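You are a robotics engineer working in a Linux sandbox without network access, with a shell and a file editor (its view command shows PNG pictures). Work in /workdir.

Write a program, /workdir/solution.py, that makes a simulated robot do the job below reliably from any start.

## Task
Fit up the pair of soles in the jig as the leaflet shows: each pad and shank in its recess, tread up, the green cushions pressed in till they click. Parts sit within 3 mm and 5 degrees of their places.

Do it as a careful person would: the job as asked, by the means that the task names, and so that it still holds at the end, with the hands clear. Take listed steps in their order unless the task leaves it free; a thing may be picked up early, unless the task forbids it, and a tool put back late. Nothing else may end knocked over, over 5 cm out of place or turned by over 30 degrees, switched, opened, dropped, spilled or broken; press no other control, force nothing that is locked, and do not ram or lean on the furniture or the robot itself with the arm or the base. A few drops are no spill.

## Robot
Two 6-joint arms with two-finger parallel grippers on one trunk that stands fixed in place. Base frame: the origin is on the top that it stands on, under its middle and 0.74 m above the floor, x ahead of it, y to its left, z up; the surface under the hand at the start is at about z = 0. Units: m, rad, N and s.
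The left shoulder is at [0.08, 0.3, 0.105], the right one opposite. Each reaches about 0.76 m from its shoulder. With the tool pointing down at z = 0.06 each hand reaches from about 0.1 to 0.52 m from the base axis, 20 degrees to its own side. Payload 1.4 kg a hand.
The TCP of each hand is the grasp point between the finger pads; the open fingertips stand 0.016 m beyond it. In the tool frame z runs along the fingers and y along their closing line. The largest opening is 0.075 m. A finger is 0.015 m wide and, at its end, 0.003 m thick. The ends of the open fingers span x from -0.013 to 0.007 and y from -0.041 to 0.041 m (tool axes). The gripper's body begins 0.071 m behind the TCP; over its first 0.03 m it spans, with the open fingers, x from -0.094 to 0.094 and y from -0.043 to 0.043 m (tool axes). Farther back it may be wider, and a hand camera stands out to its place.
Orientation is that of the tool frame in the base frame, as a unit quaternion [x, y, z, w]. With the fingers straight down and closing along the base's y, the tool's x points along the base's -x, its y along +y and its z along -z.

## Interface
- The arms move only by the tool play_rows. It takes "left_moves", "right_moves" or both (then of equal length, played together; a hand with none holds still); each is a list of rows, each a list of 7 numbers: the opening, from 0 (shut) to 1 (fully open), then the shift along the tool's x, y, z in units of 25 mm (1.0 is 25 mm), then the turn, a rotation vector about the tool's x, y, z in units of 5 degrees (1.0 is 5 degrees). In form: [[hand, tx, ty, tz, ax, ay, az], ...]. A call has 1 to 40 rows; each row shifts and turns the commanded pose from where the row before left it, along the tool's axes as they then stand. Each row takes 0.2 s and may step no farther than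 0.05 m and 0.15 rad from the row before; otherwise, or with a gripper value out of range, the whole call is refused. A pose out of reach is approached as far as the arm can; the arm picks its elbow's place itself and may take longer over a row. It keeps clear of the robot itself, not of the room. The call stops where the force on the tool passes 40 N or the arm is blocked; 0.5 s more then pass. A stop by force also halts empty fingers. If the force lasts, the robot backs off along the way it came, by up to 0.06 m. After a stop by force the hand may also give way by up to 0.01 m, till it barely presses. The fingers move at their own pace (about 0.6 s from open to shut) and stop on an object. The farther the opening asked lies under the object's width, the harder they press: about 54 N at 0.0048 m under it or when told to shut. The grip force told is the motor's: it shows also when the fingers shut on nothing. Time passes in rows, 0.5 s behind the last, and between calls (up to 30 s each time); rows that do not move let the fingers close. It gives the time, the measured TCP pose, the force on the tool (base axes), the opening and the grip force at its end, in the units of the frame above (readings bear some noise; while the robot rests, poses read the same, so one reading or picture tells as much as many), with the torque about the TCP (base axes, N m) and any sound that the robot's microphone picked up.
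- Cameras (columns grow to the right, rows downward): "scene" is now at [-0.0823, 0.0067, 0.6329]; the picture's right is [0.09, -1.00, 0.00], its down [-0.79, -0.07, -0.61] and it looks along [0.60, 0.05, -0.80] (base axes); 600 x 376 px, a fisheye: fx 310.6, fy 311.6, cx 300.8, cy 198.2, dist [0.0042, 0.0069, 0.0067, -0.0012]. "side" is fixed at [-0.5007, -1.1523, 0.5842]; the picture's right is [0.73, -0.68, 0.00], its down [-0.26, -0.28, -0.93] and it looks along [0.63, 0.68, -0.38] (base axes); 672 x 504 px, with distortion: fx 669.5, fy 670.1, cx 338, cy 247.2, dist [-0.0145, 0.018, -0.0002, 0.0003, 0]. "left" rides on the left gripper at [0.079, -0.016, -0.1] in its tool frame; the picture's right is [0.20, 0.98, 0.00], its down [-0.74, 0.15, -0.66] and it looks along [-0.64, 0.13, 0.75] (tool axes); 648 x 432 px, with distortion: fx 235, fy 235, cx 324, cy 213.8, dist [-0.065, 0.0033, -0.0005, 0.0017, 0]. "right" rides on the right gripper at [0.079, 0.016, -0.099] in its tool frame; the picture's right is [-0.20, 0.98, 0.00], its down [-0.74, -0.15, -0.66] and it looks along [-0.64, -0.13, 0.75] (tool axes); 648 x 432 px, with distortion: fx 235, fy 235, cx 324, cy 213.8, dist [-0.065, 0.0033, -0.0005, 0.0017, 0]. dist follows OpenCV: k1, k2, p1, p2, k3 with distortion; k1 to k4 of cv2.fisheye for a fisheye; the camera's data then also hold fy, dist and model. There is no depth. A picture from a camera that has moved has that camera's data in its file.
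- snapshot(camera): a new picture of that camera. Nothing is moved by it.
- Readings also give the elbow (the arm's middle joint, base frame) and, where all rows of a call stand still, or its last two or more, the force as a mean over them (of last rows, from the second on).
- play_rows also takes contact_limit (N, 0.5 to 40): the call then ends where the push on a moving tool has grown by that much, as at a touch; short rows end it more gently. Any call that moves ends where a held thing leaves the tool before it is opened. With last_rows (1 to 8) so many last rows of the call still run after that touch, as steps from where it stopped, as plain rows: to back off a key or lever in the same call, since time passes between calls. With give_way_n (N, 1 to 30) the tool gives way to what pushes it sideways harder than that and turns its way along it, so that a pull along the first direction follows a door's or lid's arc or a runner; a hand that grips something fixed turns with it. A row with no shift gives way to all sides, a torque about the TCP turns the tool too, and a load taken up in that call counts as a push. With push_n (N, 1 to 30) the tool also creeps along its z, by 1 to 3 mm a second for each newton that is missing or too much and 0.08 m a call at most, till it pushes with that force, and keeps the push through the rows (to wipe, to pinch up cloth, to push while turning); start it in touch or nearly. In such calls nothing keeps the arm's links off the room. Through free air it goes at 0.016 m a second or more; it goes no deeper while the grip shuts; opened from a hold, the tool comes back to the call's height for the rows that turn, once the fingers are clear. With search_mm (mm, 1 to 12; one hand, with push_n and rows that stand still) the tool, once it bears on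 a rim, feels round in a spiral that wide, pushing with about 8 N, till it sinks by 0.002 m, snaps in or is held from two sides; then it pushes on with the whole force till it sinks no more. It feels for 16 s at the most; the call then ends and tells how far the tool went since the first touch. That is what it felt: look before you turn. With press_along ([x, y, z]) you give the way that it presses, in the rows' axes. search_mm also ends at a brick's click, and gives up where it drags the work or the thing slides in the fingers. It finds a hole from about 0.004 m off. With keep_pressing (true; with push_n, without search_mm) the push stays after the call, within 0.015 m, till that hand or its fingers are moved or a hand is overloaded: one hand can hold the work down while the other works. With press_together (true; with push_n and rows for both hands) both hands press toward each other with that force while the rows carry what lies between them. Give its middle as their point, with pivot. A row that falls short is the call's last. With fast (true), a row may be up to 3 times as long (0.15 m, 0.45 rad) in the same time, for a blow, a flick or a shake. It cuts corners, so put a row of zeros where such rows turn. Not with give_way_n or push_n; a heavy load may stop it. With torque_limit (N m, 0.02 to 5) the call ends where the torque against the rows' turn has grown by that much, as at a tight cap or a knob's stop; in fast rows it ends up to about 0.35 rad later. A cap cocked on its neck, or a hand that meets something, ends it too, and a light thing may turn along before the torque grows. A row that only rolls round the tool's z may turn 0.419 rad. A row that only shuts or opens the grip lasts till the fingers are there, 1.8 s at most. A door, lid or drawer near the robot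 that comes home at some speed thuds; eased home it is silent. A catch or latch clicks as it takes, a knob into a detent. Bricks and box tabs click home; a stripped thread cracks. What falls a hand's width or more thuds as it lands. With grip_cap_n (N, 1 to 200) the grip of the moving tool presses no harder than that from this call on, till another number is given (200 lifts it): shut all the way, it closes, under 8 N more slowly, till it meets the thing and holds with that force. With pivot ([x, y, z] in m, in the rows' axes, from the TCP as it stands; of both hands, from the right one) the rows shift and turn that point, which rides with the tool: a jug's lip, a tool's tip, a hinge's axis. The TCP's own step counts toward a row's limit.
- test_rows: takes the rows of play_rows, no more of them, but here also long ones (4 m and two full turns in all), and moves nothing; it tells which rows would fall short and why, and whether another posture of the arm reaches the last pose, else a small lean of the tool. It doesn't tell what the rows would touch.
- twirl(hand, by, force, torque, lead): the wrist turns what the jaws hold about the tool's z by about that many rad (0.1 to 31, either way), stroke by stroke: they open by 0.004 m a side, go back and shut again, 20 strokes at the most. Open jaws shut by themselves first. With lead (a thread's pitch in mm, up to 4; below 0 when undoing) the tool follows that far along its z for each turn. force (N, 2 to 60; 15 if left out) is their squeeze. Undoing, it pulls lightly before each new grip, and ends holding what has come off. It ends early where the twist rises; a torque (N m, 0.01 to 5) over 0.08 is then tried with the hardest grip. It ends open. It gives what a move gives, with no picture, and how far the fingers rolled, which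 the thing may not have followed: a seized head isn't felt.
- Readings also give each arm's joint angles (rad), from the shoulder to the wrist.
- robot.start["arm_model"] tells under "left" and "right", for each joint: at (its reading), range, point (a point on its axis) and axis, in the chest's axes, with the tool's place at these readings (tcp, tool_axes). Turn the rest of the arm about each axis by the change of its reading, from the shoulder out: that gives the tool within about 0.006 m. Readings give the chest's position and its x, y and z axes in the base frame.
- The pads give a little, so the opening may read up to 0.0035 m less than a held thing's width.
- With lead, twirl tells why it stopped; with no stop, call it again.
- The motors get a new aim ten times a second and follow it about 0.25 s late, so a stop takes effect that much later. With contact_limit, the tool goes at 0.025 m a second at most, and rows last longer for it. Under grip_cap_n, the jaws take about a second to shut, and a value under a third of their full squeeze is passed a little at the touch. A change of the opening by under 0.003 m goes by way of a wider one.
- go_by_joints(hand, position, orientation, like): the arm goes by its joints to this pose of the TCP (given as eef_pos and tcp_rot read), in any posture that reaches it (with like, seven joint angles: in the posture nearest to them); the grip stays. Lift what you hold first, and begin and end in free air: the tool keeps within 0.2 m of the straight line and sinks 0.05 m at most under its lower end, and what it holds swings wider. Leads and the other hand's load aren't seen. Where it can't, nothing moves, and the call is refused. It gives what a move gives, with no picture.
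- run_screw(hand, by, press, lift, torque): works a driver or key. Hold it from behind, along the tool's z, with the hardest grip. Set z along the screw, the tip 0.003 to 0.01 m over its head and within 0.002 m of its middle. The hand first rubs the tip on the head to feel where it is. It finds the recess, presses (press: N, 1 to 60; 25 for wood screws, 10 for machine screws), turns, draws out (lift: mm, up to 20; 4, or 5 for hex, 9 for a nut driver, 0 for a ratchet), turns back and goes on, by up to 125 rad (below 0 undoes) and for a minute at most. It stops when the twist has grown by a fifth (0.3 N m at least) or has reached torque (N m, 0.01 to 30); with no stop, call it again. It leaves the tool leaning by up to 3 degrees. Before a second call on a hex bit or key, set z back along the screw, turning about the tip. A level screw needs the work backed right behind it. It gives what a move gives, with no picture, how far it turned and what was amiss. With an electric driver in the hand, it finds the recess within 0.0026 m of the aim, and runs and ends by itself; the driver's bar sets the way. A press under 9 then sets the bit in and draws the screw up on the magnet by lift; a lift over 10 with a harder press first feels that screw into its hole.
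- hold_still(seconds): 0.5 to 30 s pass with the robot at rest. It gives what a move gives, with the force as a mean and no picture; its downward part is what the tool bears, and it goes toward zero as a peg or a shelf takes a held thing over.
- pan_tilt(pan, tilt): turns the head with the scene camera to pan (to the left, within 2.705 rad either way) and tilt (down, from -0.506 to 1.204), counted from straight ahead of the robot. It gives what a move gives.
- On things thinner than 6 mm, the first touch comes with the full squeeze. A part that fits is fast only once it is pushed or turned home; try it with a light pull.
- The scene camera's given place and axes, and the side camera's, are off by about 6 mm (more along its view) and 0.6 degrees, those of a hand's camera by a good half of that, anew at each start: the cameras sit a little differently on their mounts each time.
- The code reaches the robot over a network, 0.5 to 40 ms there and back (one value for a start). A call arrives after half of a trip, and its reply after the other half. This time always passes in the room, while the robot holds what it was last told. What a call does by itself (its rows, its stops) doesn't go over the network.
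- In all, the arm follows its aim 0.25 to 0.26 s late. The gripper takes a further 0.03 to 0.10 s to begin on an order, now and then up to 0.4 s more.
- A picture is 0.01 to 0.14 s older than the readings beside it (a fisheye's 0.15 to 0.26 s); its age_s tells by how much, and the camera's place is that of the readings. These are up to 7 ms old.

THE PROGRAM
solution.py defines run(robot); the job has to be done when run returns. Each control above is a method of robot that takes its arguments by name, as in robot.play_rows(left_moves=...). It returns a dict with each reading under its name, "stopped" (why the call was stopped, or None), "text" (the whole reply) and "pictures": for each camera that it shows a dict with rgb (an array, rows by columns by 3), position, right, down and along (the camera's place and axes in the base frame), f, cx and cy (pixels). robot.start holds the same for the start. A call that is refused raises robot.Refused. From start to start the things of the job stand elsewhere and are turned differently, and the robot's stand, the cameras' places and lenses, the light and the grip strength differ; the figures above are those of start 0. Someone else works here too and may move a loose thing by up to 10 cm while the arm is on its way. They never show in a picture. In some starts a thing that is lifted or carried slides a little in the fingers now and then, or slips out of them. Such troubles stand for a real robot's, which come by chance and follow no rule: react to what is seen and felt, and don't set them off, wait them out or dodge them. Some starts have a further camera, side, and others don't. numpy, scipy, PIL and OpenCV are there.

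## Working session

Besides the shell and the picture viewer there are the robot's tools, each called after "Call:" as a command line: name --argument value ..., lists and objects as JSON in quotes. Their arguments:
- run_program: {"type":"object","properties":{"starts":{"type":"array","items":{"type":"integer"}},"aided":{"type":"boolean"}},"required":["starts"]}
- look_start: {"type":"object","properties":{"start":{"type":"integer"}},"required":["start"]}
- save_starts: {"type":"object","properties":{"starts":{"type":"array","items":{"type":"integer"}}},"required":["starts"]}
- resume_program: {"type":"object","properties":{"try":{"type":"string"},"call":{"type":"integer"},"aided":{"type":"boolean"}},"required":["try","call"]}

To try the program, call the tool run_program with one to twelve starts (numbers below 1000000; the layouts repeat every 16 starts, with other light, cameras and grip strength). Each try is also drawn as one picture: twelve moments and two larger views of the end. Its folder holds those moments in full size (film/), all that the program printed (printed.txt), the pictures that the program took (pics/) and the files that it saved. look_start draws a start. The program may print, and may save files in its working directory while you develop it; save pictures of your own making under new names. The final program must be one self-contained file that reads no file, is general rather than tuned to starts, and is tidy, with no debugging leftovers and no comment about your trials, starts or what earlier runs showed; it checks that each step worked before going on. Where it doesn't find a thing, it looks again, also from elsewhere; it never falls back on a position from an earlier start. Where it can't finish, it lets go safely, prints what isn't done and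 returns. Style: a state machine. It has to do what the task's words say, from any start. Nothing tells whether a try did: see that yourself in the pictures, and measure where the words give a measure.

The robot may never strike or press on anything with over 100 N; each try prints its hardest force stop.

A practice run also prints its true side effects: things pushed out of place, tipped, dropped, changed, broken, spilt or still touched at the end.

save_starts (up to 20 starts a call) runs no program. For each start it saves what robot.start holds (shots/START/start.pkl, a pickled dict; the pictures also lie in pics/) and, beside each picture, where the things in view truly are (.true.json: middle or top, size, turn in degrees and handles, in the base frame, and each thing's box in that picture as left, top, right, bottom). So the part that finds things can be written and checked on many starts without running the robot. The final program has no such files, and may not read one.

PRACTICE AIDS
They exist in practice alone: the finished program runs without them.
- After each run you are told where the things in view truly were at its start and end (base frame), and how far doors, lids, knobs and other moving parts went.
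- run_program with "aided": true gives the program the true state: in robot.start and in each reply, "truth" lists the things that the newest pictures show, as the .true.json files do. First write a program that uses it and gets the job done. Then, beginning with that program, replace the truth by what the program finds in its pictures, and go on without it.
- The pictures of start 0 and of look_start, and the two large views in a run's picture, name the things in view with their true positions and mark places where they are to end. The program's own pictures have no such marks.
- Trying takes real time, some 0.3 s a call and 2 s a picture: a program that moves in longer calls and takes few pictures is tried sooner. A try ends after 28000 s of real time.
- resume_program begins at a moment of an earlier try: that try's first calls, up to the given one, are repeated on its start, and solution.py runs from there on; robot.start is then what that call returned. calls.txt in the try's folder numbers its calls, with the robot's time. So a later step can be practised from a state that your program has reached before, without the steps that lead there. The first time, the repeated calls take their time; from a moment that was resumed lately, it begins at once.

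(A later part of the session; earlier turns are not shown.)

```bash
cd /workdir; sed -n 1,330p src/p5_job.py
```

```text
# ----------------------------------------------------------------------------------------------------- the job

TABLE = Grid((0.01, -0.95), (0.76, 0.85), 0.003)
NEARLY_ON_PLANE = (0.005, 0.005, 0.001, 0.002, 0.002, 0.02)
SOLE_TOP = POCKET_FLOOR + MIDSOLE_HEIGHT
STAGES = (("midsole",), ("shank",), ("cushion",), ("heel pad", "inner pad", "outer pad", "toe pad"))
# Offsets in mm by which open fingers rock a midsole until it drops into its pocket.
ROCKING = [(0, 0), (3.5, 0), (0, 0), (-3.5, 0), (0, 0), (0, 5), (0, 10), (3, 9), (-3, 9), (0, 5), (0, 0), (0, -5),
           (0, -10), (3, -9), (-3, -9), (0, -5), (0, 0), (3.5, 0), (0, 0), (-3.5, 0), (0, 0)]
MOST_SETBACKS, MOST_SURVEYS, MOST_STEPS = 30, 12, 450


class Job:
    """The state machine. Each state is a method that returns the name of the next one."""

    def __init__(self, robot):
        self.robot, self.room = robot, Room()
        self.arms = {hand: Arm(robot, hand, self.room) for hand in SIDE}
        self.arm = self.arms["left"]
        self.calibrated, self.head_seat = False, None
        self.loose, self.seated, self.inspected = [], {}, False
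        self.thing = self.grasp = self.target = self.held = None
        self.setbacks = self.surveys = self.vain_surveys = 0

    def run(self, state="locate"):
        for _ in range(MOST_STEPS):
            if state == "finish":
                break
            checkpoint(self, state)  #DEV
            try:
                state = getattr(self, state)()
            except (Setback, self.robot.Refused) as trouble:
                print(f"{state}: {trouble}")
                log("SETBACK", state, trouble)  #DEV
                self.setbacks += 1
                self.arm.shun(1.2)
                if self.thing is not None:
                    self.thing.setbacks += 1
                state = "recover" if self.setbacks < MOST_SETBACKS else "finish"
        self.finish()

    # What is known.

    def open_seats(self, kinds):
        return [SHAPES[kind, mirror] for kind in kinds for mirror in (1, -1) if (kind, mirror) not in self.seated]

    def wanted(self):
        """The kinds that are still lacking in the first stage that is not yet done."""
        return next(([seat.kind for seat in self.open_seats(stage)] for stage in STAGES if self.open_seats(stage)), [])

    def candidates(self):
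        """The loose things of a wanted kind or else, since black and grey look alike from afar, those that may be."""
        kinds, at_hand = self.wanted(), [thing for thing in self.loose if not thing.missing]
        dark = any(COLOUR.get(kind) in DARK for kind in kinds)
        return ([thing for thing in at_hand if thing.kind in kinds]
                or [thing for thing in at_hand if dark and thing.shape is None and COLOUR[thing.kind] in DARK])

    def place_of(self, shape):
        base = self.room.jig if shape.kind == "midsole" else self.place_of(SHAPES["midsole", shape.mirror])
        return base @ shape.seat

    def everything(self):
        return self.loose + list(self.seated.values())

    def relief(self):
        """The relief of all things but the one in work."""
        return Relief(self.room, self.arms, [thing for thing in self.everything() if thing is not self.thing])

    def lose(self, thing):
        """Notes that a thing was not found where it was thought to lie."""
        thing.missing, thing.misses = True, thing.misses + 1
        if thing.kind == "midsole" and thing in self.loose:
            self.loose.remove(thing)

    def lying_at(self, xy, yaw):
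        """The pose of a part that lies on whatever stands there."""
        soles = [thing for thing in self.seated.values() if thing.kind == "midsole"]
        relief = Relief(self.room, self.arms, soles)
        return flat(*xy, max(0.0, relief.heights[relief.cells(xy)] - 0.002), yaw)

    def holding(self):
        return self.held is not None and self.arm.width > self.grasp.width - 0.012

    # Looking.

    def use(self, arm):
        """Makes an arm the working one, with the other out of its way."""
        for other in self.arms.values():
            if other is not arm and other.q[0] * SIDE[other.hand] < REST_YAW - 0.1:
                other.rest()
        self.arm = arm

    def head_view(self, pan):
        self.robot.pan_tilt(pan=float(pan), tilt=0.98)
        self.robot.hold_still(seconds=0.5)
        view = View(self.robot.snapshot(camera="scene")["pictures"]["scene"])
        if self.head_seat is not None:
            view.place = view.place @ self.head_seat
        keep(None, view)  #DEV
        return view

    def hide_arms(self, view):
        cube = 0.035 * np.array(list(itertools.product((-1, 1), repeat=3)))
        for arm in self.arms.values():
            foot = apply(arm.foot(), BASE[arm.hand]) * [1, 1, 0]
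            joints = np.vstack([foot + 0.035 * UP, apply(arm.foot(), np.array(links(arm.hand, arm.q)[:4]))])
            for a, b in zip(joints, joints[1:]):
                view.hide(np.vstack([a + cube, b + cube]), 2)
            view.hide(arm.points(arm.tool), 4)
            view.hide(foot + at_height(box(BASE_PLATE_HALF), 0.01), 1)

    def hand_view(self, point, distance, skip=0):
        """A hand camera's view of a point, from the best place after so many others."""
        options = viewpoints(self.arms, point, distance)
        if not options:
            raise Setback("no hand camera can get a view of the place")
        arm, q = options[skip % len(options)]
        self.use(arm)
        arm.opening = 1.0
        arm.travel(q)
        return arm.look()

    def take_stock(self, view, grid):
        """Strikes out the things that a view shows to be gone, and lists those that are new in it."""
        self.room.hide_leaflet(view)
        table, (low, high) = view.likeness(["table"]), grid.xy[[0, -1], [0, -1]]
        for thing in [t for t in self.loose if np.all((low < t.xy) & (t.xy < high))]:
            uv = view.project(at_height(0.6 * thing.xy + 0.4 * thing.footprint(), thing.top[2] - 0.003))
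            if view.shows(uv).all() and np.mean(sample(table, uv) > 0) > 0.8:
                log("   gone", thing.kind, thing.xy)  #DEV
                self.loose.remove(thing)
        soles = [thing.xy for thing in self.everything() if thing.kind == "midsole"]
        for score, shape, T in spot_midsoles(view) if len(soles) < 2 else []:
            if score > 0.3 and len(soles) < 2 and all(norm(T[:2, 3] - xy) > 0.06 for xy in soles):
                log("   midsole", round(score, 2), T[:2, 3])  #DEV
                soles.append(T[:2, 3])
                self.loose.append(Thing("midsole", T, shape))
        relief = Relief(self.room, self.arms, [thing for thing in self.loose if thing.kind == "midsole"])
        for kind, xy in spot_parts(view, grid):
            known = [t for t in self.loose if t.kind != "midsole" and norm(xy - t.xy) < (0.045 if t.missing else 0.025)]
            for thing in known:
                if thing.missing:
                    thing.kind, thing.pose, thing.shape, thing.missing = kind, flat(*xy), None, False
            within_reach = min(norm(xy - base[:2]) for base in BASE.values()) < 0.77
            if not known and within_reach and relief.space(np.array([[*xy, 0]])) > 0.008:
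                log("   new", kind, xy)  #DEV
                self.loose.append(Thing(kind, flat(*xy)))

    def search_jig(self, view):
        """Lists the lacking parts that a view shows lying on the jig, by their colours."""
        for thing in self.everything():
            if thing.kind != "midsole" and not thing.missing:
                view.hide(apply(thing.pose, SHAPES[thing.kind, 1].hull() if thing.shape is None else thing.shape.hull()), 4)
        grid = Grid(self.room.jig[:2, 3] - 0.16, self.room.jig[:2, 3] + 0.16, 0.002)
        relief = Relief(self.room, self.arms, [thing for thing in self.seated.values() if thing.kind == "midsole"])
        ground = cv2.erode(relief.heights, np.ones((5, 5)))[relief.cells(grid.xy)]
        for kind in set(self.wanted()) & set(PARTS):
            coloured = view.from_above(view.likeness(own_colours(kind)), grid.at(SOLE_TOP + 0.005)) > 0
            for patch in patches(coloured & (ground > (JIG_TOP + 0.005 if COLOUR[kind] in DARK else 0.0)), grid):
                log("   on the jig", kind, grid.xy[patch > 0].mean(0))  #DEV
                self.loose.append(Thing(kind, self.lying_at(grid.xy[patch > 0].mean(0), 0.0)))

    def refit(self, view, thing, reaches):
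        if thing.kind == "midsole":
            return fit_midsole(view, thing.shape.mirror, thing.pose, (12,) + reaches, IN_SPACE)
        field = view.part_field(thing.kind, not thing.on_table and self.held is None)
        return fit_part(view, thing.shape, thing.pose, reaches, ON_PLANE, field)

    def matches(self, view, thing):
        """Shapes and fits of what looks like a thing in a view, the likeliest first."""
        if thing.shape is not None:
            yield thing.shape, self.refit(view, thing, (8, 6, 4, 2, 2))
        others = [t.xy for t in self.loose if t is not thing and (t.kind == "midsole") == (thing.kind == "midsole")]

        def unclaimed(xy, radius):
            return all(norm(xy - other) > min(radius, norm(xy - thing.xy)) for other in others)

        if thing.kind == "midsole":
            self.room.hide_leaflet(view)
            for other in self.seated.values():
                view.hide(apply(other.pose, other.shape.hull()), 2)
            for z in (0.0, JIG_TOP):
                for score, shape, T in spot_midsoles(view, z):
                    if score > 0.3 and unclaimed(T[:2, 3], 0.06):
                        yield shape, fit_midsole(view, shape.mirror, T, (12, 8, 6, 4, 2, 2), IN_SPACE)
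            return
        if not thing.on_table:
            yield identify_part(view, thing.kind, thing.xy, thing.pose[2, 3])
        spots = [xy for kind, xy in spot_parts(view, Grid(thing.xy - 0.16, thing.xy + 0.16, 0.0015))
                 if lookalikes(kind) == lookalikes(thing.kind) and unclaimed(xy, 0.025)]
        for xy in sorted(spots, key=lambda xy: norm(xy - thing.xy))[:3]:
            yield identify_part(view, thing.kind, xy)

    def recognise(self, view, thing):
        """Finds a thing near where it is thought to lie, and notes its shape and pose; tells whether it was there."""
        for shape, fit in self.matches(view, thing):
            log("   match", shape.name, round(fit.support, 2), round(fit.seen, 2), fit.pose[:3, 3], np.degrees(heading(fit.pose)).round(1), (gap(thing.pose, fit.pose) * 1e3).round(1))  #DEV
            unmoved = shape is thing.shape and np.all(np.abs(gap(thing.pose, fit.pose)) < [0.006] * 3 + [0.1] * 3)
            solid = shape.kind == "midsole" or fit.pose[2, 3] < 0.006 or fills(view, shape, fit.pose)
            if solid and fit.support > max(0.35, 0.65 - 0.1 * unmoved - 0.12 * thing.misses) and fit.seen > 0.4:
                if thing.shape is None or shape.kind != thing.kind or shape.kind in HANDED:
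                    thing.kind, thing.shape = shape.kind, shape
                thing.pose, thing.support = fit.pose, fit.support
                return True
        return False

    def sight_place(self, view, shape, T, near):
        """Where a view shows an item's place to be, leaving out the item itself at pose T; None if it doesn't show."""
        view.hide(apply(T, shape.hull()), 4)
        for other in self.seated.values():
            if other.kind != "midsole" or shape.kind == "midsole":
                view.hide(apply(other.pose, other.shape.hull()), 3)
        base = near @ inv(shape.seat)
        if shape.kind == "midsole":
            fit = Fit(view, view.rgb[..., 0], base, pocket_edges(), (6, 4, 2, 2), NEARLY_ON_PLANE, 4)
        else:
            empty = [kind for kind in PARTS if (kind, shape.mirror) not in self.seated]
            fit = fit_midsole(view, shape.mirror, base, (7, 4, 2, 2), NEARLY_ON_PLANE, empty)
        log("   place", round(fit.support, 2), round(fit.seen, 2), (gap(near, fit.pose @ shape.seat) * 1e3).round(1))  #DEV
        return fit.pose @ shape.seat if fit.support > 0.55 and fit.seen > 0.12 else None

    def sits(self, view, thing):
        """Tells whether a view shows an item lying in its place."""
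        shape, hidden = thing.shape, view.hidden.copy()
        place = self.sight_place(view, shape, thing.pose, thing.pose)
        view.hidden = hidden
        if shape.kind == "midsole":
            fit = self.refit(view, thing, (8, 5, 3, 2, 2))
            miss = np.abs(gap(thing.pose if place is None else place, fit.pose))
            log("   sits", round(fit.support, 2), round(fit.seen, 2), (miss * 1e3).round(1))  #DEV
            return fit.support > 0.6 and bool(np.all(miss < [0.004, 0.004, 0.003, 0.015, 0.035, 0.03]))
        stray, seen = (np.inf, 0.0) if place is None else misfit(view, shape, place)
        log("   sits", shape.name, round(stray * 1e3, 1), round(seen, 2), tru(thing.kind, thing.xy))  #DEV
        return stray < 0.003 and seen > 0.6

    def confirm(self, thing, view):
        """Checks a placed item in a view and, if in doubt, in two more; lists it as loose again if it is not in place."""
        if self.sits(view, thing) or any(self.sits(self.hand_view(thing.top, look_distance(thing), k), thing) for k in (0, 1)):
            return True
        print(f"the {thing.shape.name} does not sit in its place")
        del self.seated[thing.kind, thing.shape.mirror]
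        thing.pose = raised(thing.pose, 0.002)
        self.loose.append(thing)
        return False

    # Handling.

    def come_above(self, tool, height, onward=None):
        """Brings the tool to hover over a pose where it is to work, and from which it may have to go onward."""
        arm = self.arm
        above = arm.reach(hover(tool, height))
        arm.travel(arm.lifted(above, TRAVEL_HEIGHT))
        arm.rehearse(tool, tool if onward is None else onward)
        arm.follow(arm.leg(arm.q, above, 0.0))

    def carry_to_target(self):
        self.come_above(raised(self.target, 0.02) @ inv(self.held), 0.0, self.target @ inv(self.held))
        if not self.holding():
            raise Setback(f"the {self.thing.kind} is no longer in the fingers")

    def shut_on(self, tolerance):
        """Brings the open fingers to rest around the item and shuts them; tells by how much they miss their height."""
        thing, grasp, arm = self.thing, self.grasp, self.arm
        tool = thing.pose @ grasp.tool
        for _ in range(2):
            arm.settle(tool, across=0.0025, height=0.8 * tolerance, turn=0.02, tries=3)
            arm.play([arm.resting(0.4)])
            log("   rest", ((arm.tool - tool)[:3, 3] * 1e3).round(1))  #DEV
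            if abs(arm.tool[2, 3] - tool[2, 3]) < tolerance:
                break
        arm.grip(0.0)
        log("   width %.1f of %.1f" % (arm.width * 1e3, grasp.width * 1e3), (gap(tool, arm.tool) * 1e3).round(1))  #DEV
        if abs(arm.width - grasp.width + 0.0015) > (0.008 if grasp.rough else 0.005):
            arm.grip(grasp.opening)
            raise Setback(f"the fingers missed the {thing.kind}")
        thing.pose = flat(*(gap(tool, arm.tool)[1] * tool[:2, 1])) @ thing.pose
        return abs(arm.tool[2, 3] - tool[2, 3])

    def let_go(self, extra):
        arm = self.arm
        arm.load, self.held, arm.opening = np.zeros((0, 3)), None, min(1.0, (arm.width + extra) / FULL_OPENING)
        arm.play([arm.aim])
        arm.withdraw(0.03)

    def rock_in(self):
        """Lowers the held midsole onto its pocket, loosens the grip and rocks it until it drops in."""
        arm = self.arm

        def at(height, x=0.0, y=0.0):
            return arm.reach(self.target @ flat(x, y, height) @ inv(self.held))

        self.see_held()
        self.aim_again()
        arm.follow([at(JIG_TOP - POCKET_FLOOR + above) for above in (0.008, 0.004, 0.001, -0.002)])
        arm.grip(arm.width + 0.003)
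        arm.follow([at(0.003, x / 1000, y / 1000) for x, y in ROCKING for _ in range(2)])

    def lead_in(self, lead):
        """Dips the held part's corner into its recess, pushes that against the wall and lays the part down."""
        arm, shape = self.arm, self.thing.shape
        ahead, corner = self.target[:3, :3] @ rz(lead)[:, 0], shape.corner(lead)

        def tool(tilt, forward, height, twist=0.0):
            return self.target @ shape.leaning(lead, tilt * LEAN, forward, height, twist) @ inv(self.held)

        def pushing(T, push, press):
            return arm.pushing(T, push * ahead - press * UP)

        arm.follow([arm.reach(tool(tilt, -BACK_OFF, 0.017)) for tilt in (0.25, 0.5, 0.75, 0.9, 1, 1)]
                   + [arm.reach(tool(1, -BACK_OFF, height)) for height in (0.015, 0.013, 0.011, 0.009)])
        poised = tool(1, -BACK_OFF, 0.009)
        if norm((apply(arm.tool @ self.held, corner) - apply(poised @ self.held, corner))[:2]) > 0.002:
            arm.settle(poised, across=0.0015, height=0.0025, turn=0.015, tries=3)
        arm.follow([arm.reach(tool(1, -BACK_OFF, height)) for height in (0.007, 0.005, 0.003, 0.001, 0)]
                   + [pushing(tool(1, -BACK_OFF, 0), 0, press) for press in (0.7, 1.5)])
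        landing = 1.5 * RECESS_DEPTH / np.ptp(shape.outline.points @ rz(lead)[:2, 0]) / LEAN
        arm.follow([pushing(tool(1, k * 0.0005 - (1 - k) * BACK_OFF, 0), 2.5 * k, 1.5) for k in (0.25, 0.5, 0.75, 1, 1)]
                   + [pushing(tool(tilt, 0.0005, 0), 2.5, 2) for tilt in np.linspace(1, landing, 7)])
        arm.follow([pushing(tool(landing * (1 - k), 0.0005, 0, WIGGLE * np.sin(6 * np.pi * k)), 2.2, 3)
                    for k in np.linspace(0, 1, 25)[1:]] + 2 * [pushing(tool(0, 0, 0), 0, 3)])

    def fit_in(self):
        """Leads the held part into its recess, and tries again from another side where it does not sink in."""
        arm, shape, clicks = self.arm, self.thing.shape, self.arm.clicks
        leads = [lead for _, lead in rank_leads(arm, shape, self.held, arm.width, self.target)]
        for lead in (3 * leads[:2])[:3]:
            if self.aim_again() is None:
                raise Setback(f"the recess of the {shape.name} was not seen")
            self.lead_in(lead)
            miss = self.aim_again()
```

```bash
cd /workdir; sed -n 330,660p src/p5_job.py; cat src/d0_head.py src/e8.py build.sh
```

```text
            miss = self.aim_again()
            log("TRIAL", shape.name, round(np.degrees(lead)), None if miss is None else (miss * 1e3).round(1), tru(shape.kind, self.target[:2, 3]))  #DEV
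            if not self.holding():
                raise Setback(f"the {shape.name} is no longer in the fingers")
            sunk = miss is not None and miss[2] < 0.0021 and norm(miss[:2]) < (0.0045 if miss[2] < 0.001 else 0.0025)
            if sunk or arm.clicks > clicks:
                return
            arm.glide(raised(self.target, 0.018) @ inv(self.held), 0.005)
        raise Setback(f"the {shape.name} did not go into its recess")

    def aim_again(self):
        """Looks at the held item's place and corrects the target; gives the item's offset from it, or None."""
        T = self.arm.tool @ self.held
        place = self.sight_place(self.arm.look(), self.thing.shape, T, self.target)
        if place is None:
            return None
        self.target = place
        return gap(place, T)

    # The states.

    def locate(self):
        """Finds the jig and the leaflet with the head camera."""
        for arm in self.arms.values():
            arm.rest()
        for pan in (0.0, -0.3, 0.3):
            view = self.head_view(pan)
            score, self.room.jig = spot_jig(view, Grid((0.1, -0.6), (0.64, 0.6), 0.006))
            self.room.leaflet = spot_leaflet(view, self.room.jig)
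            log("jig", score, self.room.jig[:2, 3], self.room.leaflet is not None)  #DEV
            if score > 0.3 and self.room.leaflet is not None:
                return "calibrate"
        raise Setback("the jig and its leaflet were not seen")

    def calibrate(self):
        """Learns both arms' errors on the jig, and then the head camera's."""
        seen_at, calibration = self.room.jig, Calibration(self.arms, self.room)
        for arm in self.arms.values():
            self.use(arm)
            if not calibration.calibrate(arm):
                raise Setback(f"the {arm.hand} hand's camera did not find the jig")
            arm.park()
        view = self.head_view(0.0)
        fit = Fit(view, view.rgb[..., 0], seen_at, pocket_edges(), (4, 3, 2, 2), (0.01, 0.01, 0.006, 0.003, 0.003, 0.03), 4)
        self.head_seat = inv(view.place) @ self.room.jig @ inv(fit.pose) @ view.place
        log("head", fit.support, (gap(np.eye(4), self.head_seat) * 1e3).round(1))  #DEV
        view.place = view.place @ self.head_seat
        leaflet = spot_leaflet(view, self.room.jig)
        self.room.leaflet = self.room.jig @ inv(fit.pose) @ self.room.leaflet if leaflet is None else leaflet
        self.calibrated = True
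        return "choose"

    def choose(self):
        """Takes up the nearest item of the first stage that is not yet done."""
        if not self.calibrated:
            return "locate"
        for thing in self.seated.values():
            if thing.kind == "cushion" and not thing.clicked and thing.presses < 3:
                self.thing = thing
                return "press"
        self.thing, things = None, self.candidates()
        if not self.wanted():
            return "finish" if self.inspected else "inspect"
        if not things:
            return "survey" if self.surveys < MOST_SURVEYS and self.vain_surveys < 6 else "finish"
        self.thing = min(things, key=lambda t: norm(t.xy - self.arm.tool[:2, 3]) + 2 * t.on_table + t.setbacks // 2)
        return "find"

    def survey(self):
        """Looks for loose things with the head camera and, where that was in vain, with the hand cameras."""
        self.surveys, self.vain_surveys = self.surveys + 1, self.vain_surveys + 1
        if self.vain_surveys % 2:
            for arm in self.arms.values():
                if arm.q[0] * SIDE[arm.hand] < 2.1:
                    arm.park()
            for pan in (0.0, 0.55, -0.55):
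                view = self.head_view(pan)
                self.hide_arms(view)
                self.take_stock(view, TABLE)
            return "choose"
        middle, skip = self.room.jig[:3, 3], self.vain_surveys // 2 - 1
        self.search_jig(self.hand_view(middle + SOLE_TOP * UP, 0.27, skip))
        for x, y in itertools.product((0.13, 0.36, 0.58), (-0.5, -0.24, 0.24, 0.5)):
            if self.candidates():
                break
            point = np.array([x, middle[1] + y, 0])
            self.take_stock(self.hand_view(point, 0.27, skip), Grid(point[:2] - 0.2, point[:2] + 0.2, 0.002))
        return "choose"

    def find(self):
        """Takes a close look at the chosen item and at what lies around it."""
        thing = self.thing
        for attempt, farther in enumerate((1, 1.4, 1)):
            view = self.hand_view(thing.top, farther * look_distance(thing), attempt + thing.misses)
            found = self.recognise(view, thing)
            if found:
                break
        self.take_stock(view, Grid(thing.xy - 0.13, thing.xy + 0.13, 0.002))
        if not found:
            self.lose(thing)
            return "choose"
        for other in [t for t in self.loose if t.shape is None and norm(t.xy - thing.xy) < 0.1]:
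            if not other.misses:
                self.recognise(view, other)
            if norm(other.xy - thing.xy) < (0.032 if other.shape is None else 0.015):
                self.loose.remove(other)
        return "plan" if thing.kind in self.wanted() and thing in self.loose else "choose"

    def plan(self):
        """Settles which sole the item is for, how to grip it and where to take it."""
        thing = self.thing
        if thing.kind not in HANDED:
            thing.shape = min(self.open_seats([thing.kind]), key=lambda shape: norm(self.place_of(shape)[:2, 3] - thing.xy))
        if (thing.kind, thing.shape.mirror) in self.seated:
            thing.shape = None
            self.lose(thing)
            raise Setback(f"the place of this {thing.kind} is taken")
        place, plan = self.place_of(thing.shape), (None, None)
        for turn in np.radians([0, 45, -45, 90]) if thing.kind == "cushion" else [None]:
            if turn is not None:
                thing.pose = flat(*thing.pose[:3, 3], heading(place) + turn)
            plan = plan_move(self.arms, thing, place, self.relief())
            if plan[0] is not None:
                break
        self.grasp, self.target = plan
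        log("plan", thing.shape.name, self.grasp and (self.grasp.arm.hand, np.degrees(self.grasp.tilt).round(), self.target is place, self.target[:2, 3]))  #DEV
        return "fetch" if self.grasp is None else "pick"

    def has_moved(self):
        """Looks at the item from just above it, and tells whether it is no longer where the plan needs it."""
        thing, expected, shape, support = self.thing, self.thing.pose, self.thing.shape, self.thing.support
        found = self.recognise(self.arm.look(), thing) and thing.shape is shape
        poorer_view = thing.support < support - 0.12 and norm(gap(expected, thing.pose)[3:]) < 0.35
        if thing.kind == "cushion" or poorer_view and thing.kind != "midsole":
            thing.pose = flat(*thing.pose[:3, 3], heading(expected))
        moved = gap(expected, thing.pose)
        if found and norm(moved[:3]) < 0.012 and norm(moved[3:]) < 0.12:
            return False
        self.arm.shun(1)
        return True

    def fetch(self):
        """Pushes an item that cannot be gripped where it lies, with the shut fingertips behind it."""
        thing = self.thing
        arm, tool, shift = plan_push(self.arms, thing, self.relief())
        log("push", arm.hand, shift, arm.solve(tool), tru(thing.kind, thing.xy))  #DEV
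        self.use(arm)
        arm.opening, planned = 0.0, thing.xy
        self.come_above(tool, 0.035, flat(*shift) @ tool)
        if self.has_moved():
            return "find"
        tool = flat(*(thing.xy - planned), -0.001 * min(thing.pushes, 4)) @ tool
        thing.pushes += 1
        arm.follow(arm.line(hover(tool, 0.015)) + [arm.reach(hover(tool, d)) for d in (0.01, 0.006, 0.003, 0)])
        arm.settle(tool, across=0.004, height=0.0015, turn=0.05, tries=2)
        log("   down", ((arm.tool - tool)[:3, 3] * 1e3).round(1), tru(thing.kind, thing.xy))  #DEV
        tool = flat(*shift) @ tool
        arm.glide(tool, 0.005)
        log("   pushed", ((arm.tool - tool)[:3, 3] * 1e3).round(1), tru(thing.kind, thing.xy))  #DEV
        thing.pose = flat(*shift) @ thing.pose
        arm.withdraw(0.035)
        return "find"

    def pick(self):
        """Grips the item, lifts it and sees how it sits in the fingers."""
        thing, grasp, arm = self.thing, self.grasp, self.grasp.arm
        self.use(arm)
        arm.opening = grasp.opening / FULL_OPENING
        self.come_above(thing.pose @ grasp.tool, 0.035)
        if self.has_moved():
            return "find"
        tool, to_place = thing.pose @ grasp.tool, self.target[2, 3] > 0.005
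        tolerance = 0.0013 if to_place and thing.kind != "midsole" else 0.0022
        arm.follow(arm.line(hover(tool, 0.015)) + [arm.reach(hover(tool, d)) for d in (0.008, 0.003, 0.001)])
        if self.shut_on(tolerance) > 1.6 * tolerance:
            arm.grip(grasp.opening)
            self.shut_on(tolerance)
        self.held = inv(arm.tool) @ thing.pose
        arm.load, thing.moves = apply(self.held, thing.shape.hull()), thing.moves + 1
        arm.withdraw(0.03)
        if not self.see_held() and to_place and thing.moves < 4:
            raise Setback(f"the {thing.kind} does not sit in the fingers as it should")
        return "place" if to_place else "set_down"

    def see_held(self):
        """Notes how the item sits in the fingers; tells whether that could be seen."""
        arm, thing, view = self.arm, self.thing, self.arm.look()
        expected, fits = arm.tool @ self.held, []
        for slide, turn in itertools.product((0, 0.007, -0.007, 0.014, -0.014), (0, 0.2, -0.2)):
            thing.pose = flat(*(slide * arm.tool[:2, 0])) @ expected @ flat(0, 0, 0, turn)
            fit = self.refit(view, thing, (7, 5, 3, 2, 2))
            moved = gap(expected, fit.pose)
            fits.append((fit.support - 8 * norm(moved[:3]) - 0.2 * norm(moved[3:]), fit))
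            if fit.support > 0.75:
                break
        fit = max(fits, key=lambda pair: pair[0])[1]
        log("   held", round(fit.support, 2), round(fit.seen, 2), len(fits), (gap(expected, fit.pose) * 1e3).round(1), tru(thing.kind, thing.xy), expected[2, 3])  #DEV
        thing.pose = fit.pose if fit.support > 0.45 else expected
        self.held = inv(arm.tool) @ thing.pose
        arm.load = apply(self.held, thing.shape.hull())
        return fit.support > 0.45

    def set_aside(self):
        """Chooses a free spot on the table for the held item."""
        arm, xy = self.arm, self.arm.tool[:2, 3]
        relief = self.relief()
        costs = ((awkwardness(arm, T @ inv(self.held), arm.width + 0.016, relief), T)
                 for T in relief.free_places(self.thing.shape, xy, xy))
        options = list(itertools.islice((option for option in costs if np.isfinite(option[0])), 60))
        if not options:
            raise Setback(f"there is no room to put the {self.thing.kind} down")
        self.target = min(options, key=lambda option: option[0])[1]
        return "set_down"

    def set_down(self):
        """Puts the held item on the table, to be gripped anew."""
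        arm, thing = self.arm, self.thing
        self.carry_to_target()
        arm.glide(raised(self.target, -0.002) @ inv(self.held), 0.008)
        T = arm.tool @ self.held
        log("   down at", T[:3, 3])  #DEV
        if T[2, 3] > 0.0055:
            self.loose.append(Thing("toe pad", flat(*T[:2, 3]), missing=True))
            raise Setback(f"something lies where the {thing.kind} was to be put down")
        thing.pose = flat(*T[:2, 3], 0, heading(T))
        self.let_go(0.016)
        return "find"

    def place(self):
        """Puts the held item into its pocket or recess."""
        arm, thing, shape = self.arm, self.thing, self.thing.shape
        self.carry_to_target()
        clicks = arm.clicks
        try:
            self.rock_in() if shape.kind == "midsole" else self.fit_in()
        except Setback:
            if arm.clicks == clicks:
                raise
        thing.clicked, thing.presses = shape.kind == "cushion" and arm.clicks > clicks, 0
        self.loose.remove(thing)
        thing.pose, self.seated[shape.kind, shape.mirror] = self.place_of(shape), thing
        self.vain_surveys, self.inspected = 0, False
        self.let_go(0.008)
        return "check"

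    def check(self):
        """Sees whether the item just let go lies in its place."""
        if not self.thing.clicked:
            self.confirm(self.thing, self.arm.look())
        return "choose"

    def press(self):
        """Presses a cushion with the shut fingertips, harder and harder, until it clicks."""
        thing = self.thing
        thing.presses += 1
        arm = min(self.arms.values(), key=lambda arm: norm(thing.xy - BASE[arm.hand][:2]) - 0.1 * (arm is self.arm))
        self.use(arm)
        arm.opening = 0.0
        tool = fingertips_on(arm, thing.top, 0.19)
        self.come_above(tool, 0.035)
        place = self.sight_place(arm.look(), thing.shape, thing.pose, thing.pose)
        if place is not None:
            tool = flat(*(place[:3, 3] - thing.pose[:3, 3])) @ tool
        arm.follow(arm.line(hover(tool, 0.012)) + [arm.reach(hover(tool, d)) for d in (0.008, 0.005, 0.004)])
        arm.settle(hover(tool, 0.004), across=0.002, height=0.002, turn=0.05, tries=2)
        clicks = arm.clicks
        for force in (5, 10, 16, 23, 30):
            reply = arm.follow([arm.pushing(tool, -(force - less) * UP) for less in (4, 2, 0, 0)])
            log("   press", force, reply[arm.hand + "_ft_force"], (gap(tool, arm.tool) * 1e3).round(1), tru(thing.kind, thing.xy))  #DEV
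            thing.clicked = arm.clicks > clicks
            if thing.clicked:
                break
        arm.follow([arm.pushing(tool, -force * k * UP) for k in (0.7, 0.4, 0.15, 0)]
                   + [arm.reach(hover(tool, d)) for d in (0.005, 0.015, 0.03)])
        return "choose" if thing.clicked else "check"

    def inspect(self):
        """Goes over all parts once more, since later work may have upset them."""
        view = None
        for thing in sorted(self.seated.values(), key=lambda t: (t.shape.mirror, t.xy[0])):
            if thing.kind not in ("midsole", "cushion") and (view is None or not self.sits(view, thing)):
                view = self.hand_view(thing.top + [0.03, 0, 0], 0.22)
                if not self.confirm(thing, view):
                    return "choose"
        self.inspected = True
        return "choose"

    def recover(self):
        """Gets the hand clear after a setback, and keeps track of what it held."""
        arm = self.arm
        if self.held is not None and not self.holding():
            T = arm.tool @ self.held
            self.thing.pose = self.lying_at(T[:2, 3], heading(T))
            arm.load, self.held = np.zeros((0, 3)), None
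        arm.rise()
        if self.held is None and self.thing is not None and self.thing.setbacks > 1:
            arm.rest()
        return "set_aside" if self.held is not None else "choose"

    def finish(self):
        """Puts down what is still held, takes the hands clear and tells what is not done."""
        steps = [self.set_aside, self.set_down] if self.holding() else []
        for action in steps + [self.arm.rest] + [arm.rest for arm in self.arms.values() if arm is not self.arm]:
            try:
                action()
            except (Setback, self.robot.Refused) as trouble:
                print(f"finish: {trouble}")
        undone = [f"{shape.name} not in place" for shape in self.open_seats(KINDS)]
        undone += [f"{t.shape.name} not clicked in" for t in self.seated.values() if t.kind == "cushion" and not t.clicked]
        print("not done: " + ", ".join(undone) if undone else "both soles are fitted up")
        log("END", undone)  #DEV


def look_distance(thing):
    return 0.27 if thing.kind == "midsole" else 0.19


def run(robot):
    Job(robot).run()
import pickle, time as _time
KEPT = []; STEPS = []; TAG = [""]; CLOCK = [0.0]; TRUTH = {}
np.set_printoptions(precision=4, suppress=True, linewidth=200)
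def log(*a):
    with open("log.txt", "a") as f: print("[%6.1f]" % CLOCK[0], *a, file=f)
def keep(arm, view):
    d = dict(tag=TAG[0], lens={k: v for k, v in view.lens.items() if k != "rgb"}, png=cv2.imencode(".png", np.asarray(view.lens["rgb"]))[1], place=view.place, clock=CLOCK[0])
    if arm is not None: d.update(hand=arm.hand, u=arm.u, side=arm.side, aim=arm.aim, model=arm.model, width=arm.width, tool=arm.tool)
    d["truth"] = TRUTH.get("last")
    with open("kept.pkl", "ab") as f: pickle.dump(d, f)
    KEPT.append(1); log("   pic", len(KEPT) - 1, TAG[0])
def note(arm, reply):
    CLOCK[0] = reply["clock"]
    extra = [l for l in reply["text"].split("\n") if l.strip() and not l.startswith(("clock", "left_", "right_", "chest", "head")) and "joints allow" not in l]
    if reply["stopped"] or extra: log("!!", reply["stopped"], extra)
import io, os
CALLS = [0]
class Counting:
    def __init__(self, robot): self._r = robot; self.start = robot.start; self.Refused = robot.Refused
    def __getattr__(self, name):
        f = getattr(self._r, name)
        def g(**kw):
            CALLS[0] += 1
            r = f(**kw)
            if "clock" in r: CLOCK[0] = r["clock"]
            if "truth" in r: TRUTH["last"] = r["truth"]
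            return r
        return g
def _cls(name): return globals()[name]
class _P(pickle.Pickler):
    def persistent_id(self, o):
        if isinstance(o, Counting): return ("robot",)
        if isinstance(o, Shape): return ("shape", o.kind, o.mirror)
        if isinstance(o, type) and globals().get(o.__name__) is o: return ("class", o.__name__)
        if isinstance(o, dict) and "pictures" in o: return ("reply", {k: v for k, v in o.items() if k != "pictures"})
    def reducer_override(self, o):
        if not isinstance(o, type) and globals().get(type(o).__name__) is type(o): return (object.__new__, (type(o),), o.__dict__)
        return NotImplemented
class _U(pickle.Unpickler):
    def persistent_load(self, p):
        return self.robot if p[0] == "robot" else SHAPES[p[1], p[2]] if p[0] == "shape" else p[1] if p[0] == "reply" else globals()[p[1]]
def checkpoint(job, state):
    os.makedirs("ck", exist_ok=True)
    with open("ck/%d.pkl" % CALLS[0], "wb") as f: _P(f, 4).dump((job, state))
    TAG[0] = state; log("CK", CALLS[0], state, job.thing and (job.thing.shape.name if job.thing.shape else job.thing.kind))
def restore(robot, run, call):
    with open("/workdir/runs/%s/ck/%d.pkl" % (run, call), "rb") as f:
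        u = _U(f); u.robot = robot; CALLS[0] = call
        return u.load()
def record(x):
    with open("moves.pkl", "ab") as f: pickle.dump(x, f)
def tru(kind, xy):
    T = [t for t in TRUTH.get("last", []) if kind.split()[-1] in t["name"]]
    if not T: return None
    t = min(T, key=lambda t: norm(np.array(t["centre"][:2]) - xy)); return t["centre"], t["yaw"], t["tilt"], t["foot_top_z"]
def run(robot):
    robot = Counting(robot)
    if RESUME:
        job, state = restore(robot, *RESUME)
        fresh = Job(robot)
        for k, v in fresh.__dict__.items(): job.__dict__.setdefault(k, v)
        for t in job.loose + list(job.seated.values()): [t.__dict__.setdefault(k, v) for k, v in Thing("shank", None).__dict__.items()]
        if job.head_seat is not None: job.calibrated = True
        job.run("plan" if state == "pick" else state)
    else:
        Job(robot).run()
#!/bin/bash
# usage: build.sh TAIL [run call]   |   build.sh final
cd /workdir/src
if [ "$1" = final ]; then cat p[0-9]*.py | grep -v '#DEV' > ../solution.py
else cat p[0-9]*.py d0_head.py "$1" > ../solution.py
  if [ -n "$2" ]; then echo "RESUME = ('$2', $3)" >> ../solution.py; else echo "RESUME = None" >> ../solution.py; fi
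fi
python -c "compile(open('/workdir/solution.py').read(),'s','exec')" && wc -l ../solution.py
```

```bash
cd /workdir/runs/031_start106; cat printed.txt | head -50; grep -n "SETBACK\|!!\|in step" log.txt | cut -c1-260 | head -60
```

```text
pick: the right arm would come too near to the robot
pick: the right arm would come too near to the robot
pick: the right arm would come too near to the robot
pick: the right arm would come too near to the robot
pick: the right arm would come too near to the robot
set_down: the left arm fell short: stopped in row 12 (left hand): the held thing left the tool; the commanded pose is now the measured one
place: the left arm fell short: out of reach
find: no free path for the left arm
recover: the left arm fell short: out of reach
pick: the fingers missed the heel pad
pick: the fingers missed the heel pad
pick: the fingers missed the toe pad
pick: the fingers missed the toe pad
pick: the fingers missed the inner pad
pick: the fingers missed the inner pad
pick: the fingers missed the heel pad
pick: the fingers missed the heel pad
pick: the fingers missed the toe pad
pick: the fingers missed the toe pad
pick: the fingers missed the inner pad
pick: the fingers missed the inner pad
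pick: the fingers missed the outer pad
pick: the fingers missed the outer pad
pick: the fingers missed the heel pad
pick: the fingers missed the heel pad
pick: the fingers missed the toe pad
recover: no free path for the right arm
pick: the fingers missed the inner pad
recover: no free path for the right arm
recover: the right arm fell short: out of reach
not done: left toe pad not in place, left inner pad not in place, left outer pad not in place, left heel pad not in place
2:[   4.4]    in step [-0.0059  0.0164 -0.0158  0.0189  0.0032 -0.007 ]
3:[   8.8]    in step [ 0.0068  0.0228 -0.0197  0.0176 -0.0103  0.01  ]
266:[ 426.7] SETBACK pick the right arm would come too near to the robot
276:[ 439.7] SETBACK pick the right arm would come too near to the robot
307:[ 494.9] !! None ['heard: snap']
317:[ 514.3] SETBACK pick the right arm would come too near to the robot
327:[ 532.0] SETBACK pick the right arm would come too near to the robot
337:[ 547.8] SETBACK pick the right arm would come too near to the robot
400:[ 637.7] !! None ['heard: snap']
450:[ 715.6] !! stopped in row 12 (left hand): the held thing left the tool; the commanded pose is now the measured one ['stopped in row 12 (left hand): the held thing left the tool; the commanded pose is now the measured one']
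451:[ 715.6] SETBACK set_down the left arm fell short: stopped in row 12 (left hand): the held thing left the tool; the commanded pose is now the measured one
455:[ 721.6]    in step [ 0.0034  0.0341 -0.0181  0.0277 -0.0154  0.0176]
499:[ 792.5] !! None ["left hand out of reach, approached as far as the arm can: row 1 (row 1: the arm can't take that pose from this posture; short by 0.0 m and 0.052 rad)"]
500:[ 792.5] SETBACK place the left arm fell short: out of reach
512:[ 793.9] SETBACK find no free path for the left arm
515:[ 795.6] !! None ['left hand out of reach, approached as far as the arm can: row 1 (row 1: joint 4 at its end (1 is at the shoulder); short by 0.019 m and 0.035 rad)']
516:[ 795.6] SETBACK recover the left arm fell short: out of reach
518:[ 805.4]    in step [ 0.0092  0.0083 -0.0108  0.0196 -0.0085  0.0116]
597:[ 918.1] SETBACK pick the fingers missed the heel pad
620:[ 938.4] SETBACK pick the fingers missed the heel pad
653:[ 972.0] SETBACK pick the fingers missed the toe pad
686:[ 999.4] SETBACK pick the fingers missed the toe pad
708:[1029.6] SETBACK pick the fingers missed the inner pad
730:[1054.3] SETBACK pick the fingers missed the inner pad
753:[1080.1] SETBACK pick the fingers missed the heel pad
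786:[1113.5] SETBACK pick the fingers missed the heel pad
808:[1139.1] SETBACK pick the fingers missed the toe pad
841:[1172.6] SETBACK pick the fingers missed the toe pad
863:[1202.5] SETBACK pick the fingers missed the inner pad
885:[1234.3] SETBACK pick the fingers missed the inner pad
908:[1279.8] SETBACK pick the fingers missed the outer pad
930:[1326.7] SETBACK pick the fingers missed the outer pad
952:[1356.0] SETBACK pick the fingers missed the heel pad
1008:[1417.5] SETBACK pick the fingers missed the heel pad
1040:[1452.2] SETBACK pick the fingers missed the toe pad
1050:[1455.3] SETBACK recover no free path for the right arm
1073:[1482.0] SETBACK pick the fingers missed the inner pad
1083:[1485.0] SETBACK recover no free path for the right arm
1086:[1486.3] !! None ['right hand out of reach, approached as far as the arm can: row 1 (row 1: joint 4 at its end (1 is at the shoulder); short by 0.012 m and 0.017 rad)']
1087:[1486.3] SETBACK recover the right arm fell short: out of reach
1088:[1491.6]    in step [-0.0055  0.0169 -0.0148  0.0099  0.0166 -0.0096]
```

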